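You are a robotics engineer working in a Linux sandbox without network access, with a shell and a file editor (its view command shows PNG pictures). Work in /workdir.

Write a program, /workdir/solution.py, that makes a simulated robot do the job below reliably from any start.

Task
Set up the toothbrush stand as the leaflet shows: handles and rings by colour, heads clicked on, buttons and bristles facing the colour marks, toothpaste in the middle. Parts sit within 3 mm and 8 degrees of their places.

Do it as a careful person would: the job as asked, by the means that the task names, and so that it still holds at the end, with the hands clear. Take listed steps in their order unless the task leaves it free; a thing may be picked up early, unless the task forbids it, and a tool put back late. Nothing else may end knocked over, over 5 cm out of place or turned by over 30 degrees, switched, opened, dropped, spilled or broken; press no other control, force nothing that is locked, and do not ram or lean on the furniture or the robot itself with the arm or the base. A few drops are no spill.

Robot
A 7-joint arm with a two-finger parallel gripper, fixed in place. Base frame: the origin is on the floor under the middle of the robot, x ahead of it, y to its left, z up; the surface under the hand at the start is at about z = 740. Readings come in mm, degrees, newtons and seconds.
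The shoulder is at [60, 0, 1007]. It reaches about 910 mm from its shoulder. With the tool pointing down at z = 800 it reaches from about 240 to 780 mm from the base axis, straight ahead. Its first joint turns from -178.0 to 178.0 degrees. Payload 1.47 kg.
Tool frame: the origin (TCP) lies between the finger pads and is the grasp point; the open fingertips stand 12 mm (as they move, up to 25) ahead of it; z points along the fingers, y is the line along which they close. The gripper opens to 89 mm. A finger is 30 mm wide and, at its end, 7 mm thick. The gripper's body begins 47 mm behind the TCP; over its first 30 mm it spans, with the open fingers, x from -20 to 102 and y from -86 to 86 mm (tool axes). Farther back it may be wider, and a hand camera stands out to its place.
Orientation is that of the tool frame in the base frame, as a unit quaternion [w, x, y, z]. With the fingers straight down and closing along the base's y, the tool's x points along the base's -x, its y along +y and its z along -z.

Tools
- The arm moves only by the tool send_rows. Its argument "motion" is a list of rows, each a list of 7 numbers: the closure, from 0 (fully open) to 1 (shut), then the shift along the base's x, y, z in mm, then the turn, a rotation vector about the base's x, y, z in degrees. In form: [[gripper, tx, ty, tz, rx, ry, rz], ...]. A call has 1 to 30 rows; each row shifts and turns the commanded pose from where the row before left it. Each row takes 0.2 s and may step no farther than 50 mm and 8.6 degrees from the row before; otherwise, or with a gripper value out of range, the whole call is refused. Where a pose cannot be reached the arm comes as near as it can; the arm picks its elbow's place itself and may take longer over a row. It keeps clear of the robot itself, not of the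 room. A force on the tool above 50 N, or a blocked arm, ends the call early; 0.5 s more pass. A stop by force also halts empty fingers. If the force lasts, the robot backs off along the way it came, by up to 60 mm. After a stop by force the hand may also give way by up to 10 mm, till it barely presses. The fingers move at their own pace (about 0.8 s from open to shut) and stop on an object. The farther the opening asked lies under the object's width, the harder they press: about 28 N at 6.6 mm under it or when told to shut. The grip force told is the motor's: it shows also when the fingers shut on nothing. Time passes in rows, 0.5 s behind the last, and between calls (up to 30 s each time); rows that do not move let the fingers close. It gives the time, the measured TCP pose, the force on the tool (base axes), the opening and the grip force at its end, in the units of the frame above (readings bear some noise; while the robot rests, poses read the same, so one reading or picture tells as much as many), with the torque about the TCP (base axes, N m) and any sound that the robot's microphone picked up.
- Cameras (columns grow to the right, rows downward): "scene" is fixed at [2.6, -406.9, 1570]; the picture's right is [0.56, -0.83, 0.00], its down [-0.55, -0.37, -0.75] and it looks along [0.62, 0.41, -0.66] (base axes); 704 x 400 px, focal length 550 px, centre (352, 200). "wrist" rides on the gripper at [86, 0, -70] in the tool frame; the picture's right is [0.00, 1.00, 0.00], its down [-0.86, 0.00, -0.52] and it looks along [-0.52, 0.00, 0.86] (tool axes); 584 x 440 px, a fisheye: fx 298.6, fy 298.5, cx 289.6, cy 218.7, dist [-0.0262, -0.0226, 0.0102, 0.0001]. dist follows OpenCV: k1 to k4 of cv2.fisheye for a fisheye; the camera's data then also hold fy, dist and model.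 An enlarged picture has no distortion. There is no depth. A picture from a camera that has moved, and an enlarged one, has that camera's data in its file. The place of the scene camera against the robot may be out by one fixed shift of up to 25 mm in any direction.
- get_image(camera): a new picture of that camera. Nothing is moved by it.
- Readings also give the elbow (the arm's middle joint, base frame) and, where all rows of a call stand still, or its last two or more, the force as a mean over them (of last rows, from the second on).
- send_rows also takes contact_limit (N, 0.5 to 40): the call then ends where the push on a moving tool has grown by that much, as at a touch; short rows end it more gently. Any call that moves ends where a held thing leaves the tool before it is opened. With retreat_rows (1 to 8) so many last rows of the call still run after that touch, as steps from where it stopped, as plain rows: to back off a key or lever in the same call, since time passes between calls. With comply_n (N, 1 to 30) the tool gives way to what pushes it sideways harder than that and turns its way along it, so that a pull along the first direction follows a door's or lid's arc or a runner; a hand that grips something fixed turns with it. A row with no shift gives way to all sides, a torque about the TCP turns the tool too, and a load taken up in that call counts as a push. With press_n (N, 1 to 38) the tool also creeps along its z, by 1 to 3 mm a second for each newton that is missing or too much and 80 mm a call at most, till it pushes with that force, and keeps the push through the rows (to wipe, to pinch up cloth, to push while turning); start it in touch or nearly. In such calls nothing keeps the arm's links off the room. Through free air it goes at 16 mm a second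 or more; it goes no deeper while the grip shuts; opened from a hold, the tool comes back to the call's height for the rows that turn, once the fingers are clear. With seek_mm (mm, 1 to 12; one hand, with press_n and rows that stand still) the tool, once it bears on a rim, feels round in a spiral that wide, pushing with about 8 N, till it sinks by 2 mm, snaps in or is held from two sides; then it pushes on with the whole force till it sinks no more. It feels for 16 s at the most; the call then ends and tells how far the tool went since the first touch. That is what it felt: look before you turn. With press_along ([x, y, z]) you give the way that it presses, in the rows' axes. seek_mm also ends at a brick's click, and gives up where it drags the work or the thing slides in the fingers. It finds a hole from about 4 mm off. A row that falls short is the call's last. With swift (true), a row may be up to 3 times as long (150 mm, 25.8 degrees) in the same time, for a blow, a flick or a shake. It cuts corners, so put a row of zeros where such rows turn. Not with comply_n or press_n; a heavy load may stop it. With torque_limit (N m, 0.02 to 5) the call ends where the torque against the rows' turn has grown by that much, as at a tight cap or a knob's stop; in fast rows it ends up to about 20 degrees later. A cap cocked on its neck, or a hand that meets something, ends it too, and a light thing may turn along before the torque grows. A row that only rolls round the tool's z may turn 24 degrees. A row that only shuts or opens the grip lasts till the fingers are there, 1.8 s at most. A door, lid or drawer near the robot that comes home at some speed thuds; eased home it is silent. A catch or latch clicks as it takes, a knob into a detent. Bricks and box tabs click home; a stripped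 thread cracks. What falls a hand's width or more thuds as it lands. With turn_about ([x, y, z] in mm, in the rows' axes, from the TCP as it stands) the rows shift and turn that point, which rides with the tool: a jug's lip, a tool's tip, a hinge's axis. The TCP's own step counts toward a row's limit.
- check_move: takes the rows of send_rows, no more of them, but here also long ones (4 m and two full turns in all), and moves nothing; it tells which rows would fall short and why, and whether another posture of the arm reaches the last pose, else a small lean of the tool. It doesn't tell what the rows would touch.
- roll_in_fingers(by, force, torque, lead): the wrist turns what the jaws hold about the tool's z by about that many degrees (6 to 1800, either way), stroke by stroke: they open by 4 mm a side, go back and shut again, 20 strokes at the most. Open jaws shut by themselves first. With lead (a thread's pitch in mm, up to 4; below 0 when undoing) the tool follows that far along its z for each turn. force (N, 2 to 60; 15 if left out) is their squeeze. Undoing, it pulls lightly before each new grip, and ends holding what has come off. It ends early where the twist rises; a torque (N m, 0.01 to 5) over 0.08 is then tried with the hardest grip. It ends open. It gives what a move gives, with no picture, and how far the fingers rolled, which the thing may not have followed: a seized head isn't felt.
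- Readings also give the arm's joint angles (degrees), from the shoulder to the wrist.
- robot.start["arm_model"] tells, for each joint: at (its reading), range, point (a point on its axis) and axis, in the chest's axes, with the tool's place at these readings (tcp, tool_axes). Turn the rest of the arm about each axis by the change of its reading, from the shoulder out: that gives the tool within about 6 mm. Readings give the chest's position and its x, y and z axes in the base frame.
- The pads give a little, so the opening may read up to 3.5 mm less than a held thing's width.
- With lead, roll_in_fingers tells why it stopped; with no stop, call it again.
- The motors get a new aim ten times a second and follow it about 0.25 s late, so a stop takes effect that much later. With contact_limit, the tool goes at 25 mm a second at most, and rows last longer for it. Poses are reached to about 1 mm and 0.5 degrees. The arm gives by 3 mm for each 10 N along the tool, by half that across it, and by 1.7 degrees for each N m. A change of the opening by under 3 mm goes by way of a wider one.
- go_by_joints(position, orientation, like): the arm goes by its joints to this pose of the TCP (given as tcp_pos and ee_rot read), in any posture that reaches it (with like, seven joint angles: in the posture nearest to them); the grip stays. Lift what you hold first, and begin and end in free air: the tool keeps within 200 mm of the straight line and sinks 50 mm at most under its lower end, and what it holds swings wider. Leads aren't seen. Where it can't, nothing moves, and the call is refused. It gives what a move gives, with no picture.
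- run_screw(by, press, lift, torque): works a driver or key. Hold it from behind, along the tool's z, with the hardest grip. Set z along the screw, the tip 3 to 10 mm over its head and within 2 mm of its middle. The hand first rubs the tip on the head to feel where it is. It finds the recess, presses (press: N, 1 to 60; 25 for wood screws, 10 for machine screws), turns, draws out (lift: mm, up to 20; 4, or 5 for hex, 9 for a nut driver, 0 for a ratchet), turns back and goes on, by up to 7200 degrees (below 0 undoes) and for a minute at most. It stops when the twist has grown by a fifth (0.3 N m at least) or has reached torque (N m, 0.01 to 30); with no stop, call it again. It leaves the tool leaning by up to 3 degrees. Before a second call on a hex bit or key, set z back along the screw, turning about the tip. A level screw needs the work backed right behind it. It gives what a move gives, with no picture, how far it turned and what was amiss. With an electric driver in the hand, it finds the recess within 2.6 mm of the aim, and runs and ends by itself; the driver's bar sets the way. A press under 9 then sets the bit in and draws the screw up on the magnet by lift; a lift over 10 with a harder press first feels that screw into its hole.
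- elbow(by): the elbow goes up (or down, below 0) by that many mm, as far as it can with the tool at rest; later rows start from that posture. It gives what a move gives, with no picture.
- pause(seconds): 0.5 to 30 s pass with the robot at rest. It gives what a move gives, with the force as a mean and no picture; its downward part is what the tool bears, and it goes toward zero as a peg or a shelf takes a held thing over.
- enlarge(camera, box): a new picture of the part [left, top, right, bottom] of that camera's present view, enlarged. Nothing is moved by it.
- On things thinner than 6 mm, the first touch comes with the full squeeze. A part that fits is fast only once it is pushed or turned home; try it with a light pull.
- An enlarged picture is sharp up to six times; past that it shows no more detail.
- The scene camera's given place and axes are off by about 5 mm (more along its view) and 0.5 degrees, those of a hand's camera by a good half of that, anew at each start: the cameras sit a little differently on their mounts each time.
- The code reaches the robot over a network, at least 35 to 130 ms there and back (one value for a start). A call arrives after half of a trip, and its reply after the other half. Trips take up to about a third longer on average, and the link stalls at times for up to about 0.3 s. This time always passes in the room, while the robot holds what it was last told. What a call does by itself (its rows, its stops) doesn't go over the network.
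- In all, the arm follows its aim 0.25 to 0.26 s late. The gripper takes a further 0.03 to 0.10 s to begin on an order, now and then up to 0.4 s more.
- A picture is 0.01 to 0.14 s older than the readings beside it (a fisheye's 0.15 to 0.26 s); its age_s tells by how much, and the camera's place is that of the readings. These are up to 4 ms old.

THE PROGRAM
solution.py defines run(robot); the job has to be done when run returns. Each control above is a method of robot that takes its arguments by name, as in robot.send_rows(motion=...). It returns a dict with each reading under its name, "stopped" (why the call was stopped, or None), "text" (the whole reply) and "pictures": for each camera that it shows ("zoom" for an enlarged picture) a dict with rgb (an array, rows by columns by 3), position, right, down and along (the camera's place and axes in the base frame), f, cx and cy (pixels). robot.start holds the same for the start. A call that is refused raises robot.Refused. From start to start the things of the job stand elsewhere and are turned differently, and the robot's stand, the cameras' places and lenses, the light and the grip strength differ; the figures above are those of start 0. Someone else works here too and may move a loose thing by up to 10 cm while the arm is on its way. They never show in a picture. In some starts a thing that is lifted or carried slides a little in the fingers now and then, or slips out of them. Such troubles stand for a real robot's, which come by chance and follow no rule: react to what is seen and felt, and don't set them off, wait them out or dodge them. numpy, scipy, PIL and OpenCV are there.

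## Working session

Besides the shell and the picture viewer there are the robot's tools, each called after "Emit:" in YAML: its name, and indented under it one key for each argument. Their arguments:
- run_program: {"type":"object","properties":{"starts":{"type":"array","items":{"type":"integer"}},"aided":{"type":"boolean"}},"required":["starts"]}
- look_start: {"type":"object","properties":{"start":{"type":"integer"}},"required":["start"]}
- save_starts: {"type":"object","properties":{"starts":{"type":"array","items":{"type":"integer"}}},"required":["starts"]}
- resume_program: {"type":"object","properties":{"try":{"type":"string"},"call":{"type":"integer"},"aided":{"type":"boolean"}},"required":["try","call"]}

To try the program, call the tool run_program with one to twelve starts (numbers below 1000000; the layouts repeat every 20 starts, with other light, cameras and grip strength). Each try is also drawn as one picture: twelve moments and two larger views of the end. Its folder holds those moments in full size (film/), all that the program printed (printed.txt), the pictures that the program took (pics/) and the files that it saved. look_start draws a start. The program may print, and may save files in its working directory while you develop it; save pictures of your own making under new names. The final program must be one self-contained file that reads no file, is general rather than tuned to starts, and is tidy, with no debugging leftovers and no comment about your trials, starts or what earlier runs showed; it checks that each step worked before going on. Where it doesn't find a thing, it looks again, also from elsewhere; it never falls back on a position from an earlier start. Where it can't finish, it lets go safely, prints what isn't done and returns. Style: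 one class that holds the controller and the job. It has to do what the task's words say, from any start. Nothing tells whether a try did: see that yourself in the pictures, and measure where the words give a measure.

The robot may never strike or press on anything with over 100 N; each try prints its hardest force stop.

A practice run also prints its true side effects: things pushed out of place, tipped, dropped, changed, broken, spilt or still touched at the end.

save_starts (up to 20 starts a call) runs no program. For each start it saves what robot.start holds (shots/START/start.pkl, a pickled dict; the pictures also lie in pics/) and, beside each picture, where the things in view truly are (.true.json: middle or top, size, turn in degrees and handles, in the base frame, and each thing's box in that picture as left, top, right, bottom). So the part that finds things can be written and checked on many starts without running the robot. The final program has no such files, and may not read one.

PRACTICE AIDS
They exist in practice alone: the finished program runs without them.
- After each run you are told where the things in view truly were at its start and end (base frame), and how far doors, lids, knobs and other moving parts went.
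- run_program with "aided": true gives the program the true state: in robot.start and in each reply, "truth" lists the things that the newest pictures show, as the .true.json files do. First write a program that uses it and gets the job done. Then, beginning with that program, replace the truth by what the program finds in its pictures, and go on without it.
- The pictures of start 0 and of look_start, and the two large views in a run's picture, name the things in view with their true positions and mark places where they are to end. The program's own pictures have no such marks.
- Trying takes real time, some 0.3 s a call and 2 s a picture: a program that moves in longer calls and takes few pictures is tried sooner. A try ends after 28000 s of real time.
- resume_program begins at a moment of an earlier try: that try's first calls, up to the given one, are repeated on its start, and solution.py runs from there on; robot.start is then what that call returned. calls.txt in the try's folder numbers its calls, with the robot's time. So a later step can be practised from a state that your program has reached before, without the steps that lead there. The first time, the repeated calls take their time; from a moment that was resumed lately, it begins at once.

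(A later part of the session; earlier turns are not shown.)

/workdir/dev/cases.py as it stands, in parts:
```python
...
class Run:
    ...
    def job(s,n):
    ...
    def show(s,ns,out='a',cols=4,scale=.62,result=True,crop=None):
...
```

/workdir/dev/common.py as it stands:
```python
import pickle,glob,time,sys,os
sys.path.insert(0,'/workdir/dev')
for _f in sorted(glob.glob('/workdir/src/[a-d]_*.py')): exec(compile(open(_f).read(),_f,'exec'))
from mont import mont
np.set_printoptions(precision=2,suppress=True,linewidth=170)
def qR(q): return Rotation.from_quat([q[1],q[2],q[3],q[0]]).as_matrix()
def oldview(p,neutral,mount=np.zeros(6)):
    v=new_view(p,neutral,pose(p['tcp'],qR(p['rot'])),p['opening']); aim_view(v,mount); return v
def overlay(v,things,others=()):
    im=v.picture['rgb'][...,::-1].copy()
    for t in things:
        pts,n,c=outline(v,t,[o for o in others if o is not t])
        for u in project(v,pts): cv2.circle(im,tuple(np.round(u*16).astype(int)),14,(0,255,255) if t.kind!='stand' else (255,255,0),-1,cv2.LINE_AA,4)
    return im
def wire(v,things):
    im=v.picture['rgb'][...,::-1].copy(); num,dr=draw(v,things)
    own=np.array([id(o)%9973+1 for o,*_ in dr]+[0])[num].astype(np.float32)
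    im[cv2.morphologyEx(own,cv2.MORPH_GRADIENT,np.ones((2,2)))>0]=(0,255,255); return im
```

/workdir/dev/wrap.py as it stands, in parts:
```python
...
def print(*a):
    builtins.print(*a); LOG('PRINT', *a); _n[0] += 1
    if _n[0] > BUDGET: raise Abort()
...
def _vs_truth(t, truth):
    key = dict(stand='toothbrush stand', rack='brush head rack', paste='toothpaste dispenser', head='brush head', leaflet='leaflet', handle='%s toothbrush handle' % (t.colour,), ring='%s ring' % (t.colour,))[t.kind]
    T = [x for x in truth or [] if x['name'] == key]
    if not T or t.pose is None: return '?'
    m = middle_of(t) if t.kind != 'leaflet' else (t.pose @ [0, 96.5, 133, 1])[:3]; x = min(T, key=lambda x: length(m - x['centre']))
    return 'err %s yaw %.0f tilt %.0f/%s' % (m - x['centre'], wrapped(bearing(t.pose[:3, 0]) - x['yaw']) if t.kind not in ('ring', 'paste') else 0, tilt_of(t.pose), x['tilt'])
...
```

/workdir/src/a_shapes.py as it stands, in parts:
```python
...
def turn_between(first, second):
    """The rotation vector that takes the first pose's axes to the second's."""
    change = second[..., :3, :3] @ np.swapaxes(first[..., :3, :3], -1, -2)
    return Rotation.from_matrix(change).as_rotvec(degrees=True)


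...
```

```bash
cd /workdir; awk '/PLAN orange handle/{f=1} f' runs/019_start38/log.txt | cut -c1-150 | sed 's/stopped in.*/STOP/' | head -48
```

```text
PLAN orange handle to stand lean 30 cost 2.7 [764.8  75.8 762. ]
   .55 send_rows1 t116 r258  [573.3, 125.3, 972.8] F [-0.1, 0.0, 1.0] op 40.7 q [  2  -5   8 134  59  27 -83] 
   .56 send_rows7 t118 r260  [555.4, 196.2, 981.3] F [0.3, 0.5, 0.5] op 40.7 q [  1  -2  14 125  36  39 -38] 
   .57 send_rows7 t120 r261  [577.6, 242.3, 971.2] F [1.1, -0.5, 0.1] op 40.7 q [  8  11  15 107   9  51  10] 
   .58 send_rows10 t123 r265  [611.4, 261.4, 960.5] F [-0.7, 0.0, 0.0] op 40.7 q [ 22  24   8  88 -13  64  56] 
   .59 send_rows13 t126 r268  [654.4, 270.3, 938.2] F [0.4, 1.0, 0.0] op 40.7 q [ 36  37  -4  74 -29  70  98] 
M24 orange handle  P22 f1658 ok q 0.99 0.67 moved [-0.   0.5  0. ] [-0.  0. -0.] faced err [-0.1 -0.2 -0.3] yaw 0 tilt 0/0
   .61 send_rows1 t128 r271  [654.9, 268.2, 933.4] F [-0.6, -0.4, -0.2] op 40.7 q [ 36  37  -4  75 -30  69  98] 
   .62 send_rows15 t131 r275 5 [677.6, 238.0, 870.0] F [-0.5, 0.0, 0.3] op 40.7 q [ 33  41  -5  79 -30  60  99] 
   .63 send_rows2 t132 r276  [677.3, 239.5, 868.6] F [0.0, 0.5, 0.4] op 40.7 q [ 34  41  -5  79 -31  60  99] 
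   .64 send_rows2 t134 r277  [677.3, 239.5, 868.6] F [-0.2, -0.1, 0.0] op 40.7 q [ 34  41  -5  79 -31  60  99] 
   .65 send_rows2 t134 r278  [678.2, 238.5, 868.9] F [-0.1, 0.8, -0.2] op 40.7 q [ 34  41  -5  79 -31  60  99] 
   .66 send_rows1 t136 r280  [678.2, 238.5, 868.9] F [0.3, 0.1, 0.5] op 23.8 q [ 34  41  -5  79 -31  60  99] 
   .67 send_rows3 t137 r282  [677.4, 237.6, 884.2] F [1.6, -0.1, -1.4] op 23.8 q [ 34  40  -5  78 -30  62  98] 
   .68 send_rows11 t147 r302  [693.6, 189.5, 907.0] F [-0.5, 0.7, -0.3] op 23.8 q [ 19  40   4  71 -20  68  53] 
   .69 send_rows9 t149 r306  [712.3, 150.7, 910.4] F [-0.3, 1.0, -0.9] op 23.8 q [  4  43  14  66 -11  71  10] 
   .70 send_rows9 t152 r310  [736.2, 112.2, 931.3] F [-0.5, 0.6, -0.9] op 23.8 q [-10  46  26  61  -4  71 -33] 
   .71 elbow0 t153 r312  [736.4, 112.1, 931.3] F [0.7, 0.1, -1.4] op 23.8 q [ -3  45  14  61   5  71 -37] 
   .72 send_rows14 t156 r317  [763.7, 67.9, 936.1] F [-0.1, 0.0, -0.6] op 23.8 q [-17  49  25  61  12  66 -80] 
   .73 elbow0 t157 r318  [763.7, 68.0, 935.8] F [-0.3, -0.2, -1.3] op 23.8 q [-17  49  25  61  12  66 -80] 
H26 orange handle ['0.54', '0.52', '0.48', '0.42', '0.36'] was err [ 0.1 -1.7  0.5] yaw -3 tilt 0/4 now err [ 0.1 -1.7  0.5] yaw -3 tilt 0/4
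   .75 send_rows4 t160 r325 4 [763.6, 69.3, 925.2] F [-0.2, 0.1, -0.7] op 23.8 q [-17  49  25  62  12  65 -81] 
   .76 send_rows2 t161 r326  [763.8, 68.9, 925.3] F [-0.5, 0.2, -0.6] op 23.8 q [-17  49  25  61  11  65 -81] 
   .77 send_rows2 t162 r327  [762.7, 68.5, 924.8] F [-0.8, 0.5, -1.3] op 23.8 q [-17  49  25  62  12  65 -81] 
   .78 send_rows2 t163 r329  [763.0, 69.2, 925.2] F [-0.2, -0.6, -1.4] op 23.8 q [-17  49  25  62  12  65 -81] 
H32 orange handle ['0.56', '0.55', '0.50', '0.45', '0.36'] was err [ 0.5 -1.6 -0.1] yaw -3 tilt 0/4 now err [ 0.5 -1.6 -0.1] yaw -3 tilt 0/4
   .80 send_rows2 t165 r335 4 [763.0, 69.2, 925.2] F [-0.1, -0.3, -1.5] op 23.8 q [-17  49  25  62  12  65 -81] 
   .81 send_rows25 t167 r339 4 [763.5, 69.1, 920.7] F [-0.2, -0.5, 0.7] op 23.8 q [-17  49  25  63  12  64 -81] STOP
   .82 send_rows6 t169 r342  [763.1, 69.5, 935.9] F [0.4, -0.1, -0.6] op 23.8 q [-17  48  25  61  12  66 -80] 
H38 orange handle ['0.56', '0.56', '0.49', '0.45', '0.38'] was err [ 0.5 -1.2  0.6] yaw -3 tilt 0/4 now err [ 0.5 -1.2  0.6] yaw -3 tilt 0/4
   .84 send_rows4 t172 r348 4 [763.2, 70.7, 923.8] F [-0.2, 0.3, -0.8] op 23.8 q [-17  49  25  62  11  65 -81] 
   .85 send_rows2 t172 r349  [763.4, 70.8, 924.3] F [0.1, -0.3, -1.0] op 23.8 q [-17  49  25  62  12  65 -80] 
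   .86 send_rows2 t174 r351  [762.8, 69.6, 925.2] F [0.3, 0.8, -1.6] op 23.8 q [-17  49  25  62  12  65 -81] 
H44 orange handle ['0.57', '0.55', '0.50', '0.45', '0.38'] was err [ 0.1 -1.2 -0.1] yaw -3 tilt 0/4 now err [ 0.1 -1.2 -0.1] yaw -3 tilt 0/4
   .88 send_rows2 t176 r357 4 [762.8, 69.5, 925.1] F [0.2, 0.2, 0.2] op 23.8 q [-17  49  25  62  12  65 -81] 
   .89 send_rows25 t178 r361 4 [762.4, 69.2, 920.5] F [0.0, -0.3, 0.7] op 23.8 q [-17  49  25  63  12  64 -81] STOP
   .90 send_rows6 t179 r364  [763.1, 69.2, 935.9] F [-0.2, 0.2, -0.4] op 23.8 q [-17  49  25  60  11  67 -80] 
H50 orange handle ['0.56', '0.55', '0.50', '0.45', '0.37'] was err [ 0.3 -1.6  0.6] yaw -2 tilt 0/4 now err [ 0.3 -1.6  0.6] yaw -2 tilt 0/4
   .92 send_rows4 t182 r372 4 [763.8, 68.4, 924.4] F [0.1, 0.1, -1.7] op 23.8 q [-17  49  25  61  11  66 -81] 
   .93 send_rows2 t184 r374  [763.8, 68.4, 924.6] F [-0.5, -0.7, -1.1] op 23.8 q [-17  49  25  61  11  66 -81] 
   .94 send_rows2 t185 r376  [763.4, 68.4, 925.3] F [-0.1, -0.7, -1.1] op 23.8 q [-17  49  25  61  11  66 -81] 
H56 orange handle ['0.57', '0.55', '0.49', '0.45', '0.37'] was err [ 0.6 -1.4  0. ] yaw -2 tilt 0/4 now err [ 0.6 -1.4  0. ] yaw -2 tilt 0/4
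   .96 send_rows2 t187 r382 4 [763.4, 68.4, 925.2] F [0.5, -0.2, -1.3] op 23.8 q [-17  49  25  61  11  66 -81] 
   .97 send_rows25 t189 r386 4 [763.6, 68.5, 920.3] F [-0.3, 0.9, 0.3] op 23.8 q [-17  50  25  62  11  65 -81] STOP
   .98 send_rows6 t191 r389  [763.6, 67.2, 936.3] F [0.1, 0.1, -1.9] op 23.8 q [-17  49  25  60  11  67 -80] 
H62 orange handle ['0.56', '0.55', '0.49', '0.44', '0.38'] was err [-0.2 -1.6  0. ] yaw -2 tilt 0/4 now err [-0.2 -1.6  0. ] yaw -2 tilt 0/4
   .100 send_rows4 t194 r396 4 [763.9, 70.3, 925.1] F [-0.6, 0.2, 0.3] op 23.8 q [-17  49  25  63  12  64 -81] 
   .101 send_rows2 t195 r397  [763.9, 70.3, 924.8] F [-0.4, 0.2, -1.9] op 23.8 q [-17  49  25  63  12  64 -81] 
```

```bash
cd /workdir; export OMP_NUM_THREADS=1; python - <<'EOF'
exec(open('/workdir/dev/cases.py').read())
R=Run('019_start38'); R.show([24,26,110,118,120,220],cols=3,scale=.8)
for n in (26,27,32,33,110,111,220):
    j,t,V,c=R.job(n); t.pose=c['result']; print(n,c['ok'],_vs_truth(t,V[0].picture['truth']), 'rel tool', np.linalg.inv(j.tool)[:3,:3]@turn_between(R.C[n]['things'][c['thing']]['pose'],t.pose))
EOF
awk '/PLAN red handle/{f=1} f' runs/019_start38/log.txt | cut -c1-150 | sed 's/stopped in.*/STOP/' | head -22
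```

```text
26 0.5392504754748653 err [1.43 0.32 0.71] yaw -2 tilt 4/4 rel tool [ 1.09  3.42 -0.68]
27 0.5231892046198783 err [ 1.39  0.04 -0.56] yaw -2 tilt 4/4 rel tool [ 1.03  3.55 -0.59]
32 0.5606309400046721 err [1.45 0.15 0.33] yaw -2 tilt 4/4 rel tool [ 1.08  3.41 -0.46]
33 0.5460104700599636 err [ 1.41 -0.09 -0.82] yaw -2 tilt 4/4 rel tool [ 1.14  3.53 -0.56]
110 0.6614975255058999 err [ 1.33  0.12 -0.41] yaw -1 tilt 3/4 rel tool [ 1.41  3.37 -0.99]
111 0.6580548554890643 err [ 1.36 -0.12 -1.47] yaw -1 tilt 4/4 rel tool [ 1.32  3.47 -0.79]
220 0.6514317775716878 err [0.44 0.93 0.11] yaw 0 tilt 0/0 rel tool [0.41 0.17 0.34]
PLAN red handle to stand lean 18 cost 1.3 [ 744.8 -178.2  762. ]
   .150 send_rows1 t265 r533  [511.7, 112.8, 972.5] F [0.0, 0.4, -0.6] op 40.5 q [ -25  -14   26  139   62   48 -101] 
   .151 send_rows14 t268 r536  [602.2, 219.3, 943.9] F [-0.2, -0.9, 0.4] op 40.5 q [ -10   30   33   87    2   70 -100] 
   .152 elbow0 t270 r537  [602.1, 219.5, 944.1] F [-0.3, -0.6, -0.3] op 40.5 q [   0   28   20   86    9   71 -104] 
M118 red handle  P40 f1427 ok q 0.91 0.58 moved [0.5 0.6 0. ] [-0.   0.   0.2] faced err [ 0.   0.3 -0.3] yaw -1 tilt 0/0
   .154 send_rows1 t271 r540  [601.5, 222.0, 939.2] F [0.1, 0.4, -0.4] op 40.5 q [   0   28   20   87    9   70 -104] 
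   .155 send_rows15 t274 r543 5 [589.2, 241.4, 867.4] F [0.0, 0.8, 0.3] op 40.5 q [   1   31   21   95    9   59 -104] 
   .156 send_rows2 t275 r545  [590.4, 241.5, 867.3] F [-0.5, -0.1, 0.8] op 40.5 q [   2   31   21   94    9   59 -104] 
   .157 send_rows2 t276 r546  [589.2, 240.9, 868.3] F [0.1, -0.4, -0.3] op 40.5 q [   1   31   21   95    9   59 -104] 
   .158 send_rows2 t278 r547  [589.8, 242.5, 868.5] F [0.3, 0.2, -1.1] op 40.5 q [   2   31   20   94    8   59 -104] 
   .159 send_rows1 t279 r549  [589.7, 242.4, 868.4] F [-0.9, 0.1, 1.2] op 23.5 q [   2   31   20   94    8   59 -104] 
   .160 send_rows3 t280 r551  [589.7, 241.3, 882.6] F [-1.0, 0.2, -1.9] op 23.5 q [   2   30   21   94    8   61 -104] 
   .161 send_rows13 t285 r561  [669.2, 120.8, 922.5] F [0.8, 0.0, -0.3] op 4.0 q [  5  32   5  82   4  67 -52] 
   .162 send_rows13 t288 r566  [723.4, -24.9, 940.2] F [0.7, 0.5, -1.2] op 4.0 q [  8  37 -14  71   4  67   0] 
   .163 send_rows18 t292 r573  [743.9, -174.5, 933.9] F [0.4, 0.3, -0.7] op 4.0 q [  7  45 -28  66   6  61  50] 
   .164 elbow0 t294 r575  [743.7, -174.9, 933.8] F [-0.1, -0.4, -1.7] op 4.0 q [  1  44 -19  66  -2  62  54] 
H120 red handle ['0.00', '0.00', '0.00', '0.00', '0.00'] was err [  7.  -12.4  42.2] yaw -13 tilt 0/19 now err [  7.  -12.4  42.2] yaw -13 tilt 0/19
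   .166 send_rows4 t296 r582 4 [744.4, -175.3, 931.7] F [0.3, 0.2, -0.1] op 4.0 q [  1  44 -19  65  -1  62  54] STOP
   .167 send_rows6 t298 r585  [744.8, -176.2, 947.0] F [0.6, -0.6, -1.1] op 4.0 q [  1  44 -19  63  -1  64  53] 
H126 red handle ['0.00', '0.00', '0.00', '0.00', '0.00'] was err [  7.  -12.6  42.4] yaw -13 tilt 0/20 now err [  7.  -12.6  42.4] yaw -13 tilt 0/20
   .169 send_rows6 t301 r593 4 [744.0, -174.8, 931.6] F [0.1, -0.5, -0.2] op 4.0 q [  2  43 -19  67  -2  60  54] STOP
   .170 send_rows6 t303 r597  [744.7, -175.4, 947.2] F [0.5, -0.2, -1.6] op 4.0 q [  1  43 -19  65  -2  62  54] 
```

View /workdir/view/a.png

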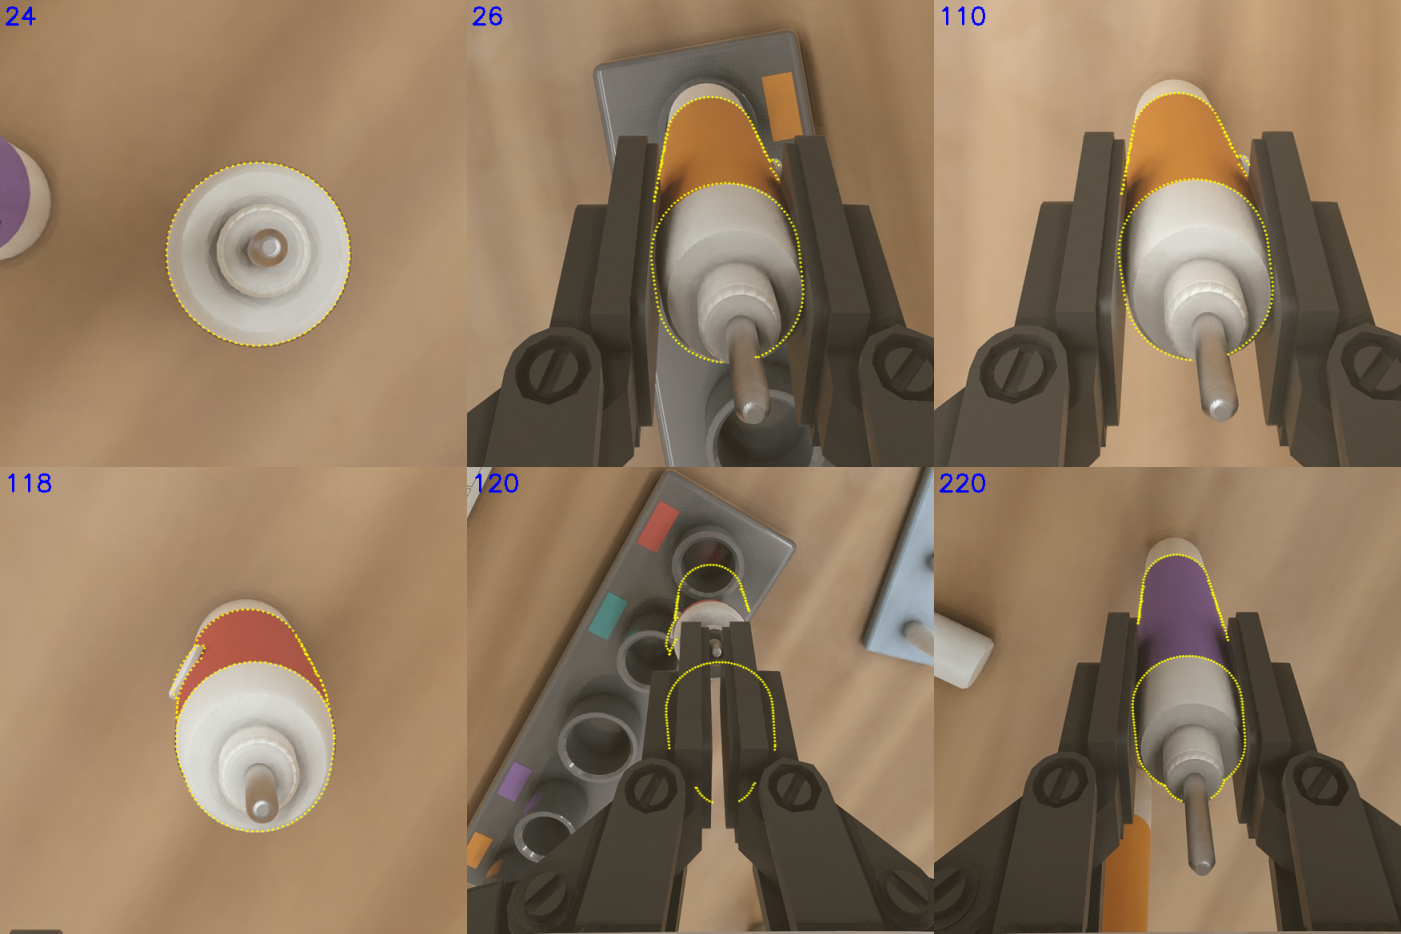

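```bash
cd /workdir; grep -v '^   \.' runs/019_start39/log.txt | grep -v '^G ' | sed 's/moved.*err/err/' | cut -c1-140 | awk '/head slipped/{f=1} f' | grep -v 'on rack\|on stand.*ok\|^FIT' | head -48
```

```text
PRINT Setback: the head slipped out of the fingers.
PLAN head to red handle lean 20 cost 2.0 [720.8 129.7 911.5]
PLAN head NONE
PLAN head NONE
PLAN head to red handle lean 20 cost 1.8 [720.8 129.7 911.5]
DROP at row 6 of 11
PRINT Setback: the head slipped out of the fingers.
PLAN head to purple handle lean 20 cost 2.0 [723.4 -64.4 911.5]
PLAN head NONE
PLAN head to purple handle lean 30 cost 1.4 [723.4 -64.4 911.5]
H155 head ['0.45', '0.46', '0.45', '0.00', '0.47'] was err [ 0.4  0.3 -0.8] yaw 1 tilt 0/0 now err [ 0.  -1.2 -1.7] yaw 1 tilt 1/0 host q0.6
H162 head ['0.45', '0.46', '0.44', '0.00', '0.50'] was err [-0.9 -0.9 -1.6] yaw 0 tilt 0/1 now err [-1.1 -1.  -1.1] yaw 0 tilt 0/1 host q0.5
M170 head on handle P92 f1340 ok q 0.83 0.55 err [ 0.3 -1.1  0.3] yaw -0 tilt 1/1
PLAN head to teal handle lean 20 cost 0.6 [720.5  67.9 911.4]
PLAN head to teal handle lean 20 cost 0.8 [720.5  67.9 911.4]
DROP at row 6 of 19
PRINT Setback: the head slipped out of the fingers.
M179 head on handle P97 f1182 FAIL q 0.02 -0.67 err [ -0.3 -63.2   6.1] yaw 1 tilt 0/1
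S180 head  0.63 [ 814.9 -150.2  747.5] err [-0.8 -1.4  1.9] yaw 2 tilt 89/91
M182 head  P100 f1503 ok q 0.90 0.76 err [ 0.4 -1.7  0.8] yaw 0 tilt 90/91
M184 head  P101 f1654 ok q 0.84 0.74 err [ 0.5 -1.9  0.1] yaw 0 tilt 91/91
PLAN head NONE
PRINT Setback: the head can't be gripped where it is.
S187 head  0.12 [ 701.4 -170.4  746.8] err [-74.4   3.4   1.1] yaw 85 tilt 88/91
S188 head  0.59 [486.1 -29.7 748.1] err [ 0.4 -0.6  0.3] yaw -6 tilt 88/90
S189 head propped -1.00 False ?
M191 head  P118 f1514 ok q 0.88 0.42 err [ 0.2 -1.1  0.2] yaw -5 tilt 90/90
M193 head  P119 f1516 ok q 0.83 0.46 err [ 0.3 -0.9 -0.8] yaw -1 tilt 90/90
PLAN head to table lean 60 cost 8.7 [532.7 -83.4 740. ]
M195 head  P121 f1206 ok q 0.79 0.31 err [ 1.2 -2.  -0. ] yaw -0 tilt 90/90
H197 head ['0.65', '0.65', '0.66', '0.30', '0.67'] was err [-0.4  0.4  1.9] yaw -3 tilt 0/1 now err [-0.2 -1.  -1.5] yaw -1 tilt 1/1
M203 head  P123 f1823 ok q 0.82 0.28 err [ 0.1 -1.5 -0.3] yaw -1 tilt 0/0
PLAN head to red handle lean 20 cost 1.4 [720.6 130.1 911.5]
M205 head  P125 f1498 ok q 0.79 0.18 err [-0.1 -1.8 -0.3] yaw -1 tilt 0/0
H207 head ['0.46', '0.50', '0.49', '0.00', '0.46'] was err [ 0.4 -0.  -0.2] yaw -0 tilt 0/0 now err [-0.3 -1.2 -1.4] yaw 1 tilt 1/0 host q0.
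H214 head ['0.50', '0.48', '0.52', '0.00', '0.49'] was err [-0.3 -1.  -2.1] yaw 1 tilt 0/1 now err [-0.3 -1.1 -2.3] yaw 1 tilt 0/1 host q0.8
M222 head on handle P128 f1344 ok q 0.83 0.60 err [-0.1 -1.   0.2] yaw 0 tilt 0/1
M227 head on handle P130 f1185 FAIL q 0.01 -0.67 err [ -0.3 -63.2   6.2] yaw 2 tilt 0/1
S228 head  0.60 [ 640.5 -251.1  740. ] err [ 0.9 -2.9 -0.3] yaw 21 tilt 0/0
M230 head  P133 f1650 ok q 0.82 0.33 err [ 0.1 -1.4 -0.3] yaw -0 tilt 0/0
M232 head  P135 f1823 ok q 0.80 0.46 err [-0.1 -1.  -0.3] yaw -1 tilt 0/0
PLAN head to teal handle lean 20 cost 0.7 [720.6  67.6 911.4]
M234 head  P136 f1521 ok q 0.79 0.14 err [-0.2 -1.7 -0.3] yaw -1 tilt 0/0
H236 head ['0.60', '0.58'] was err [-0.5 -0.3 -0.8] yaw -0 tilt 0/0 now err [-0.6 -1.5 -2.5] yaw 2 tilt 1/0 host q0.75 err [-0.8 -1.4 -0.2] 
H240 head ['0.51', '0.52', '0.53', '0.00', '0.50'] was err [-1.1 -1.3 -1.8] yaw 2 tilt 0/1 now err [-0.9 -1.4 -1.9] yaw 2 tilt 0/1 host q0.7
M248 head on handle P139 f1625 ok q 0.84 0.51 err [ 0.1 -1.   0.3] yaw 1 tilt 0/1
M252 head  P141 f1823 ok q 0.88 0.76 err [-0.  -2.2  0.9] yaw 0 tilt 91/91
M254 head  P142 f1823 ok q 0.86 0.78 err [ 0.  -2.2  0.7] yaw 0 tilt 91/91
```

```bash
cd /workdir; grep -v '^   \.' runs/019_start54/log.txt | grep -v '^G ' | sed 's/moved.*err/err/; s/ host q.*//' | cut -c1-140 | awk '/head slipped/{f=1} f' | grep -v 'on rack\|on stand.*ok' | head -130
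```

```text
PRINT Setback: the head slipped out of the fingers.
PLAN head to table lean 40 cost 9.4 [532.7 -83.4 740. ]
PLAN head NONE
PLAN head to table lean 20 cost 8.2 [532.7 -83.4 740. ]
PLAN head to table lean 20 cost 8.2 [532.7 -83.4 740. ]
H203 head ['0.64', '0.65'] was err [-0.1  1.3 -0.6] yaw 0 tilt 0/0 now err [ 1.   1.8 -0.9] yaw -1 tilt 1/0
M206 head  P110 f1823 ok q 0.80 0.47 err [ 0.7  0.  -0.3] yaw -1 tilt 0/0
PLAN head to teal handle lean 20 cost 1.2 [780.7  79.7 911.4]
M208 head  P112 f1665 ok q 0.75 0.13 err [-0.2  0.2 -0.3] yaw -1 tilt 0/0
H210 head ['0.53', '0.52', '0.31', '0.32', '0.53'] was err [ 0.9 -0.4  0. ] yaw -1 tilt 0/1 now err [ 0.1 -0.  -0.2] yaw -1 tilt 2/1
H217 head ['0.56', '0.54'] was err [ 0.2  0.8 -0.7] yaw -1 tilt 1/1 now err [-0.2  0.5 -0.8] yaw 0 tilt 0/1
M222 head on handle P115 f1609 ok q 0.74 0.42 err [0.5 0.3 0.4] yaw -0 tilt 0/0
FIT teal head [0.2 0.2 0.3 1.6]
PLAN head to purple handle lean 40 cost 3.2 [650.4  94.8 911.4]
PLAN head to table lean 20 cost 8.2 [532.7 -83.4 740. ]
PLAN head to purple handle lean 40 cost 3.3 [650.4  94.8 911.4]
DROP at row 2 of 7
PRINT Setback: the head slipped out of the fingers.
PLAN head to orange handle lean 20 cost 1.6 [588.3 101.7 911.4]
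PLAN head to orange handle lean 20 cost 1.6 [588.3 101.7 911.4]
H232 head ['0.48', '0.55', '0.28', '0.29', '0.58'] was err [-0.8  0.1 -0.4] yaw 0 tilt 1/1 now err [ 0.3  2.3 -1.3] yaw -4 tilt 1/1
H239 head ['0.46', '0.31', '0.33', '0.33', '0.60'] was err [ 0.1  2.4 -1.6] yaw -4 tilt 0/1 now err [ 0.3  2.3 -0.6] yaw -4 tilt 0/1
M247 head on handle P124 f1350 ok q 0.81 0.49 err [0.9 0.8 0.5] yaw -0 tilt 0/1
FIT orange head [0.1 0.4 0.6 4.3]
S250 head  0.68 [ 758.  -184.5  747.2] err [-0.7  0.3  1.7] yaw 178 tilt 88/87
M252 head  P128 f1646 ok q 0.91 0.74 err [ 1.   1.4 -2.5] yaw -1 tilt 90/87
M254 head  P129 f1536 ok q 0.81 0.61 err [ 0.4  1.6 -1.1] yaw -0 tilt 89/87
PLAN head to table lean 105 cost 12.2 [ 514.7 -114.5  747.2]
M256 head  P131 f1065 ok q 0.92 0.77 err [-0.8  1.3 -2.4] yaw -0 tilt 90/87
H258 head ['0.74', '0.74'] was err [ 1.3  0.  -2.3] yaw -1 tilt 90/87 now err [ 0.2 -0.2 -1.5] yaw -0 tilt 90/87
M261 head  P133 f1823 ok q 0.89 0.39 err [ 0.   1.9 -2.5] yaw -0 tilt 89/87
M263 head  P134 f1823 ok q 0.88 0.51 err [-0.   1.8 -2.4] yaw -0 tilt 88/87
PLAN head to table lean 60 cost 14.2 [572.1 -90.3 740. ]
M265 head  P136 f1128 ok q 0.78 0.41 err [-1.9 -1.4 -2.6] yaw -0 tilt 88/87
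H267 head ['0.66', '0.66'] was err [ 0.3  2.4 -1.7] yaw 1 tilt 0/1 now err [ 0.5  1.6 -2.6] yaw -0 tilt 2/1
M270 head  P138 f1823 ok q 0.81 0.26 err [ 0.9  1.4 -0.3] yaw 1 tilt 0/0
PLAN head to table lean 20 cost 16.0 [532.7 -83.4 740. ]
M272 head  P140 f1514 ok q 0.76 0.13 err [ 1.1  1.8 -0.3] yaw 1 tilt 0/0
H274 head ['0.50', '0.49', '0.30', '0.31', '0.54'] was err [0.4 1.6 0.4] yaw -0 tilt 0/0 now err [ 0.7  2.3 -1.4] yaw -0 tilt 2/0
M280 head  P142 f1821 ok q 0.82 0.32 err [ 1.2  1.  -0.3] yaw -1 tilt 0/0
PLAN head to table lean 20 cost 19.1 [532.7 -83.4 740. ]
M282 head  P144 f1723 ok q 0.70 0.15 err [-0.1  1.2 -0.3] yaw -0 tilt 0/0
H284 head ['0.66', '0.66'] was err [-0.1  0.2 -0.1] yaw -0 tilt 0/0 now err [-0.9 -0.5 -0.7] yaw 0 tilt 1/0
M287 head  P146 f1821 ok q 0.75 0.39 err [ 1.   0.3 -0.3] yaw -1 tilt 0/0
PLAN head to table lean 20 cost 22.1 [532.7 -83.4 740. ]
M289 head  P148 f1721 ok q 0.70 0.18 err [-0.2  0.6 -0.3] yaw -0 tilt 0/0
H291 head ['0.67', '0.67'] was err [-0.1 -0.4  0.2] yaw 0 tilt 0/0 now err [-0.8 -0.6 -0.8] yaw 0 tilt 1/0
PRINT Setback: the head still doesn't sit right.
S295 head  0.71 [629.9 -99.6 747.5] err [ 0.7  0.1 -0. ] yaw -87 tilt 88/91
M297 head  P153 f1646 ok q 0.89 0.47 err [1.  1.2 1. ] yaw 92 tilt 90/91
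M299 head  P154 f1680 ok q 0.81 0.52 err [0.9 1.1 0.4] yaw 59 tilt 91/91
PLAN head to table lean 75 cost 11.6 [444.5 222.  747.2]
M301 head  P156 f1090 ok q 0.81 0.47 err [0.5 1.5 0.2] yaw 50 tilt 91/91
PRINT Setback: the head slipped out of the fingers.
PRINT Setback: the arm fell short of its aim.
PLAN head to table lean 20 cost 25.1 [532.7 -83.4 740. ]
M305 head  P158 f1823 ok q 0.75 0.38 err [ 0.3 -0.1 -0.3] yaw -1 tilt 0/0
PLAN head to table lean 20 cost 25.1 [532.7 -83.4 740. ]
M307 head  P160 f1700 ok q 0.71 0.16 err [-0.8  0.1 -0.3] yaw -1 tilt 0/0
H309 head ['0.66', '0.66'] was err [-0.4  0.   0.9] yaw -0 tilt 0/0 now err [-1.3 -0.5 -0.8] yaw 0 tilt 1/0
M312 head  P162 f1823 ok q 0.74 0.38 err [ 0.5  0.4 -0.3] yaw -0 tilt 0/0
PLAN head to table lean 20 cost 28.1 [532.7 -83.4 740. ]
M314 head  P164 f1702 ok q 0.73 0.17 err [-0.6  0.9 -0.3] yaw 0 tilt 0/0
H316 head ['0.67', '0.66'] was err [-0.3  0.5 -1. ] yaw 0 tilt 0/0 now err [-0.8  0.1 -1.3] yaw 0 tilt 1/0
M319 head  P166 f1823 ok q 0.75 0.39 err [ 0.   0.4 -0.3] yaw -1 tilt 0/0
PLAN head to table lean 20 cost 31.1 [532.7 -83.4 740. ]
M321 head  P168 f1730 ok q 0.71 0.17 err [-0.8  0.7 -0.3] yaw -0 tilt 0/0
H323 head ['0.65', '0.67'] was err [ 0.1  0.6 -0.2] yaw -0 tilt 0/0 now err [-1.1  0.2 -1. ] yaw -0 tilt 1/0
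M326 head  P170 f1823 ok q 0.75 0.38 err [ 1.   0.7 -0.3] yaw -1 tilt 0/0
PLAN head to table lean 20 cost 34.1 [532.7 -83.4 740. ]
M328 head  P172 f1712 ok q 0.71 0.16 err [-0.1  1.1 -0.3] yaw -0 tilt 0/0
H330 head ['0.64', '0.65'] was err [0.3 0.6 0.1] yaw -0 tilt 0/0 now err [-0.8 -0.1 -0.6] yaw 0 tilt 1/0
M333 head  P174 f1823 ok q 0.75 0.39 err [ 1.1 -0.2 -0.3] yaw -1 tilt 0/0
PLAN head to table lean 20 cost 37.1 [532.7 -83.4 740. ]
M335 head  P176 f1702 ok q 0.71 0.18 err [-0.1  0.4 -0.3] yaw -0 tilt 0/0
H337 head ['0.65', '0.65'] was err [-0.4  0.1 -0.7] yaw -0 tilt 0/0 now err [-1.  -0.3 -1.1] yaw -0 tilt 1/0
PRINT Setback: the head still doesn't sit right.
S341 head  0.65 [584.4 -94.5 748.7] err [0.  0.6 1.2] yaw -88 tilt 89/91
M343 head  P181 f1640 ok q 0.91 0.55 err [ 0.7  0.1 -0.2] yaw 91 tilt 90/91
M345 head  P182 f1569 ok q 0.80 0.51 err [0.2 0.3 0.7] yaw 65 tilt 91/91
PLAN head to table lean 75 cost 11.3 [439.7 240.  747.2]
M347 head  P184 f1102 ok q 0.79 0.42 err [0.4 1.6 0.2] yaw 59 tilt 91/91
PRINT Setback: the head slipped out of the fingers.
END real 2215 cpu 261 calls 946 pics 185 clock 1627
```

```bash
cd /workdir; grep -c DROP runs/019*/log.txt | tr '\n' ' '; echo; L=runs/019_start54/log.txt; (grep -A16 '^M301 ' $L; echo; grep -B9 'missed the red ring' $L; echo; grep -B6 'ring slipped' $L) | cut -c1-165 | sed 's/stopped in row/STOP/; s/moved.*err/err/'
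```

```text
runs/019_start37/log.txt:2 runs/019_start38/log.txt:2 runs/019_start39/log.txt:3 runs/019_start51/log.txt:4 runs/019_start53/log.txt:4 runs/019_start54/log.txt:4 
M301 head  P156 f1090 ok q 0.81 0.47 err [0.5 1.5 0.2] yaw 50 tilt 91/91
   .769 send_rows1 t1307 r1857  [671.1, -81.8, 847.5] F [-0.4, 0.1, 0.4] op 32.7 q [  3  50 -14  62   4  83 -28] 
   .770 send_rows16 t1311 r1859 5 [651.5, -89.1, 770.1] F [0.8, 0.9, 0.4] op 32.7 q [  3  51 -14  75   4  70 -29] 
   .771 send_rows1 t1312 r1860  [651.7, -89.2, 770.9] F [0.7, 0.3, 1.5] op 12.0 q [  3  51 -14  74   4  70 -29] 
   .772 send_rows3 t1313 r1861  [650.6, -89.5, 785.9] F [-0.4, 0.0, -0.6] op 12.0 q [  3  49 -14  74   4  71 -29] 
   .773 send_rows23 t1318 r1869  [565.5, -77.6, 934.6] F [0.7, -0.4, 3.3] op 0.2 q [  8  20 -16  95  -2  78 -27] STOP 7: the held thing left the tool; the 
   .774 pause0 t1321 r1870  [563.3, -76.5, 927.3] F [0.1, 0.6, -0.9] op 0.2 q [  8  21 -16  96  -2  78 -27] 
PRINT Setback: the head slipped out of the fingers.
   .775 send_rows1 t1322 r1871  [563.3, -76.5, 927.3] F [0.1, -0.1, 0.2] op 18.3 q [  8  21 -16  96  -2  78 -27] 
   .776 send_rows3 t1323 r1872  [560.8, -75.5, 919.7] F [0.2, 0.2, 0.5] op 18.3 q [  7  22 -15  96  -1  78 -27] 
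PRINT Setback: the arm fell short of its aim.
   .777 send_rows6 t1325 r1873  [574.1, -71.3, 967.8] F [0.0, 0.6, 0.2] op 18.3 q [  7  22 -15  87  -1  86 -27] 
   .778 send_rows10 t1328 r1875  [670.7, 13.8, 986.4] F [-0.3, 0.2, -0.1] op 18.3 q [ 25  30 -20  79 -16  74  27] 
   .779 elbow0 t1329 r1875  [670.6, 13.3, 986.5] F [1.0, 0.5, 0.5] op 18.3 q [ 25  30 -20  79 -16  74  27] 
   .780 send_rows12 t1332 r1877  [738.5, 178.8, 994.5] F [0.6, -0.9, 0.2] op 18.3 q [ 44  38 -27  74 -27  57  81] 
   .781 elbow0 t1333 r1878  [738.7, 178.7, 994.7] F [0.0, 0.3, 0.7] op 18.3 q [ 33  36 -11  74 -38  61  86] 
M303 red handle on stand P157 f1189 ok q 0.88 0.70 err [ 0.3  3.7 -0.3] yaw -1 tilt 0/0

   .236 elbow0 t423 r749  [485.1, -293.4, 812.8] F [0.6, 0.1, 0.3] op 33.8 q [ -24   22  -23  121   61   50 -125] 
M98 red ring  P52 f1823 ok q 0.94 0.67 err [-0.4  1.   0.5] yaw 0 tilt 0/0
   .238 send_rows1 t424 r753  [485.8, -291.0, 808.6] F [0.2, -0.7, 0.2] op 33.8 q [ -24   23  -22  121   62   49 -125] 
   .239 send_rows9 t426 r755 5 [506.7, -278.2, 771.6] F [0.2, 0.2, 0.4] op 33.8 q [ -24   28  -19  119   68   46 -128] 
   .240 send_rows2 t427 r756  [507.1, -277.7, 771.5] F [-0.6, -1.3, -0.4] op 33.8 q [ -24   29  -19  119   68   47 -128] 
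   .241 send_rows2 t428 r757  [508.2, -277.2, 771.6] F [-0.3, -0.4, -0.5] op 33.8 q [ -24   29  -19  119   68   47 -129] 
   .242 send_rows2 t429 r758  [508.0, -277.4, 770.2] F [-0.3, 0.1, -0.8] op 33.8 q [ -24   29  -19  119   69   46 -129] 
   .243 send_rows2 t430 r759  [507.1, -276.6, 771.4] F [-0.1, -0.4, 0.4] op 33.8 q [ -24   28  -19  119   68   46 -129] 
   .244 send_rows1 t432 r760  [507.1, -276.6, 771.3] F [0.3, 0.3, -0.1] op 0.1 q [ -24   29  -19  119   68   47 -129] 
PRINT Setback: the fingers missed the red ring.

   .288 send_rows2 t498 r858  [614.9, -194.2, 770.7] F [0.5, 0.2, 0.1] op 33.4 q [-16  34  -7 108  30  33 -77] 
   .289 send_rows1 t499 r859  [614.9, -194.2, 770.8] F [0.3, -0.5, 0.1] op 19.1 q [-16  34  -7 108  30  33 -77] 
   .290 send_rows3 t500 r861  [614.6, -194.3, 785.6] F [0.6, -0.5, -1.4] op 19.1 q [-15  32  -8 108  29  34 -76] 
DROP at row 4 of 16
   .291 send_rows16 t504 r866  [651.0, 95.6, 975.4] F [0.2, 0.1, -0.3] op 0.5 q [ 13  15  -7 101  11  52 -32]  heard: thud
   .292 pause0 t507 r868  [651.0, 95.5, 975.5] F [0.2, -0.1, 0.0] op 0.5 q [ 13  15  -7 101  11  52 -32] 
PRINT Setback: the purple ring slipped out of the fingers.
--
   .343 send_rows1 t588 r984  [581.2, -233.2, 771.3] F [0.1, 0.3, -0.1] op 19.6 q [ -34   31    4  115   63   32 -116] 
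   .344 send_rows3 t590 r985  [581.6, -233.1, 786.8] F [0.8, 0.2, 0.4] op 19.6 q [ -34   29    3  115   61   34 -114] 
   .345 send_rows10 t593 r990  [741.2, -117.3, 900.8] F [0.7, 0.6, 0.1] op 19.6 q [-14  33  -1  91  39  39 -72] 
DROP at row 3 of 12
   .346 send_rows12 t596 r993  [838.8, 71.6, 975.4] F [-0.1, -0.1, 0.7] op 0.2 q [  7  43  -6  67  25  39 -35]  heard: thud
   .347 pause0 t598 r995  [838.7, 71.6, 975.5] F [0.2, -0.8, 0.3] op 0.2 q [  7  43  -6  67  25  39 -35] 
PRINT Setback: the red ring slipped out of the fingers.
```

```bash
cd /workdir; L=runs/019_start51/log.txt; grep -v '^   \.' $L | grep -v '^G ' | sed 's/moved.*err/err/; s/ host q.*//' | cut -c1-140 | grep -B9 -A16 'fingers met something' | grep -v 'on rack\|on stand.*ok'; grep -B5 'fingers met something' $L | cut -c1-165 | sed 's/stopped in row/STOP/'; grep -B14 -m1 'meets something' $L | cut -c1-165 | sed 's/stopped in row/STOP/'
```

```text
M283 head on handle P166 f1126 FAIL q 0.03 -0.64 err [ 13.  252.8   6.1] yaw 0 tilt 0/0
S284 head  -1.00 False ?
S285 head  0.55 [587.2  -6.1 747.2] err [ 1.6  0.8 -0.6] yaw 87 tilt 88/91
S286 head propped 0.53 [800.2 -55.6 753.3] err [  72.7   32.6 -164.7] yaw -172 tilt 39/0
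M288 head  P181 f1583 ok q 0.82 0.50 err [ 1.   0.3 -1.6] yaw 87 tilt 90/91
M290 head  P182 f1510 ok q 0.84 0.55 err [ 0.6 -1.1  0.4] yaw -63 tilt 91/91
PLAN head to table lean 60 cost 14.1 [580.   0. 740.]
M292 head  P184 f1188 ok q 0.84 0.56 err [ 0.2 -0.   0.1] yaw -64 tilt 91/91
PRINT Setback: the fingers met something on their way to the head.
S295 head  0.29 [772.9 -30.4 747.2] err [  58.8   51.1 -200.7] yaw -16 tilt 89/0
S296 head  0.33 [ 570.5 -202.3  748. ] err [ 1.1 -1.5  0.4] yaw -5 tilt 88/90
S297 head propped -1.00 False ?
M299 head  P200 f1661 ok q 0.87 0.12 err [ 0.8 -0.3  0.3] yaw 7 tilt 91/90
M301 head  P201 f1523 ok q 0.81 0.35 err [ 1.  -0.3 -0.1] yaw 3 tilt 91/90
PLAN head to table lean 60 cost 11.6 [ 495.  -202.9  740. ]
M303 head  P203 f1207 ok q 0.85 0.58 err [ 0.5 -0.9 -0.1] yaw -2 tilt 90/90
H305 head ['0.61', '0.62', '0.59', '0.57', '0.68'] was err [ 0.3 -0.7  0.4] yaw 11 tilt 0/1 now err [ 1.4 -0.  -2.7] yaw 1 tilt 2/1
H311 head ['0.61', '0.64', '0.63', '0.62', '0.68'] was err [ 0.9  0.1 -1.7] yaw 1 tilt 1/1 now err [ 1.2 -0.2 -1.7] yaw 0 tilt 1/1
H317 head ['0.66', '0.68', '0.68', '0.67', '0.73'] was err [ 1.   0.  -1.7] yaw 0 tilt 1/0 now err [ 1.2  0.1 -1.4] yaw 1 tilt 1/0
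H323 head ['0.68', '0.69', '0.68', '0.00', '0.72'] was err [ 1.  -0.3 -1.6] yaw 1 tilt 0/2 now err [ 1.2  0.2 -1.6] yaw 1 tilt 2/2
PRINT Setback: the head meets something on its way.
H329 head ['0.59', '0.59', '0.57', '0.00', '0.64'] was err [ 0.1 -2.2 -0.6] yaw 13 tilt 90/92 now err [ 1.5 -0.9  0. ] yaw -2 tilt 92/92
H335 head ['0.55', '0.59'] was err [ 1.5 -1.  -0.4] yaw -13 tilt 91/90 now err [ 1.1 -0.7 -0.6] yaw -1 tilt 90/90
H338 head ['0.56', '0.57'] was err [ 0.7 -0.2 -0.3] yaw -6 tilt 90/89 now err [ 1.1 -0.5 -0.2] yaw 0 tilt 89/89
   .773 send_rows12 t1351 r1841  [522.6, 8.7, 953.9] F [-0.4, 0.7, 0.8] op 32.1 q [  13  -12   -6  140  -39   37 -127] 
   .774 send_rows9 t1354 r1842  [522.3, 29.6, 841.3] F [0.3, -0.1, -0.5] op 32.1 q [  10    3   -4  143  -69   21 -100] 
M292 head  P184 f1188 ok q 0.84 0.56 moved [-0.4  1.  -0.3] [ 0.1  0.1 -0.2] faced err [ 0.2 -0.   0.1] yaw -64 tilt 91/91
   .776 send_rows1 t1355 r1845  [525.0, 29.2, 836.6] F [0.3, -0.1, -0.1] op 32.1 q [ 10   4  -4 142 -70  21 -99] 
   .777 send_rows16 t1359 r1846 5 [556.5, 6.9, 772.8] F [0.0, -0.5, 2.6] op 31.7 q [  8  19  -7 133 -88  16 -84] STOP 16: the force on the tool changed by 
PRINT Setback: the fingers met something on their way to the head.
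   .827 send_rows12 t1444 r1959  [494.1, -221.1, 810.1] F [-0.5, 0.3, 0.0] op 11.7 q [-53  30   6 114  52  67 -96] 
   .828 send_rows14 t1448 r1963  [481.9, -222.5, 783.6] F [0.9, -0.4, 0.4] op 11.7 q [ -62   35   13  115   56   67 -146] 
H305 head ['0.61', '0.62', '0.59', '0.57', '0.68'] was err [ 0.3 -0.7  0.4] yaw 11 tilt 0/1 now err [ 1.4 -0.  -2.7] yaw 1 tilt 2/1
   .830 send_rows13 t1450 r1969 4 [482.9, -223.6, 782.8] F [-0.3, 0.0, 1.2] op 11.7 q [ -62   37   12  112   53   69 -145] STOP 5: the force on the tool ch
   .831 send_rows6 t1452 r1971  [481.5, -224.3, 797.6] F [-0.5, -0.6, 0.3] op 11.7 q [ -62   35   12  113   52   70 -144] 
H311 head ['0.61', '0.64', '0.63', '0.62', '0.68'] was err [ 0.9  0.1 -1.7] yaw 1 tilt 1/1 now err [ 1.2 -0.2 -1.7] yaw 0 tilt 1/1
   .833 send_rows11 t1456 r1977 4 [482.7, -225.3, 783.0] F [-1.0, -0.3, 1.7] op 11.7 q [ -61   40   12  107   47   74 -144] STOP 9: the force on the tool c
   .834 send_rows6 t1458 r1979  [482.3, -224.5, 797.7] F [0.2, -0.5, -0.6] op 11.7 q [ -61   38   12  108   47   75 -143] 
H317 head ['0.66', '0.68', '0.68', '0.67', '0.73'] was err [ 1.   0.  -1.7] yaw 0 tilt 1/0 now err [ 1.2  0.1 -1.4] yaw 1 tilt 1/0
   .836 send_rows6 t1460 r1984 4 [483.0, -225.6, 782.5] F [0.8, 0.3, 0.2] op 11.7 q [ -61   41   12  105   46   75 -143] STOP 6: the force on the tool chan
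   .837 send_rows6 t1462 r1986  [483.6, -226.1, 798.2] F [-0.7, -0.8, 0.3] op 11.7 q [ -61   39   12  106   46   76 -142] 
H323 head ['0.68', '0.69', '0.68', '0.00', '0.72'] was err [ 1.  -0.3 -1.6] yaw 1 tilt 0/2 now err [ 1.2  0.2 -1.6] yaw 1 tilt 2/2
   .839 send_rows6 t1465 r1992 4 [483.3, -227.0, 781.9] F [-0.5, 0.0, 1.6] op 11.7 q [ -62   42   12  105   47   76 -145] STOP 6: the force on the tool cha
   .840 send_rows6 t1467 r1995  [483.2, -226.5, 796.3] F [0.0, 0.1, 0.1] op 11.7 q [ -62   40   13  105   47   77 -144] 
PRINT Setback: the head meets something on its way.
```

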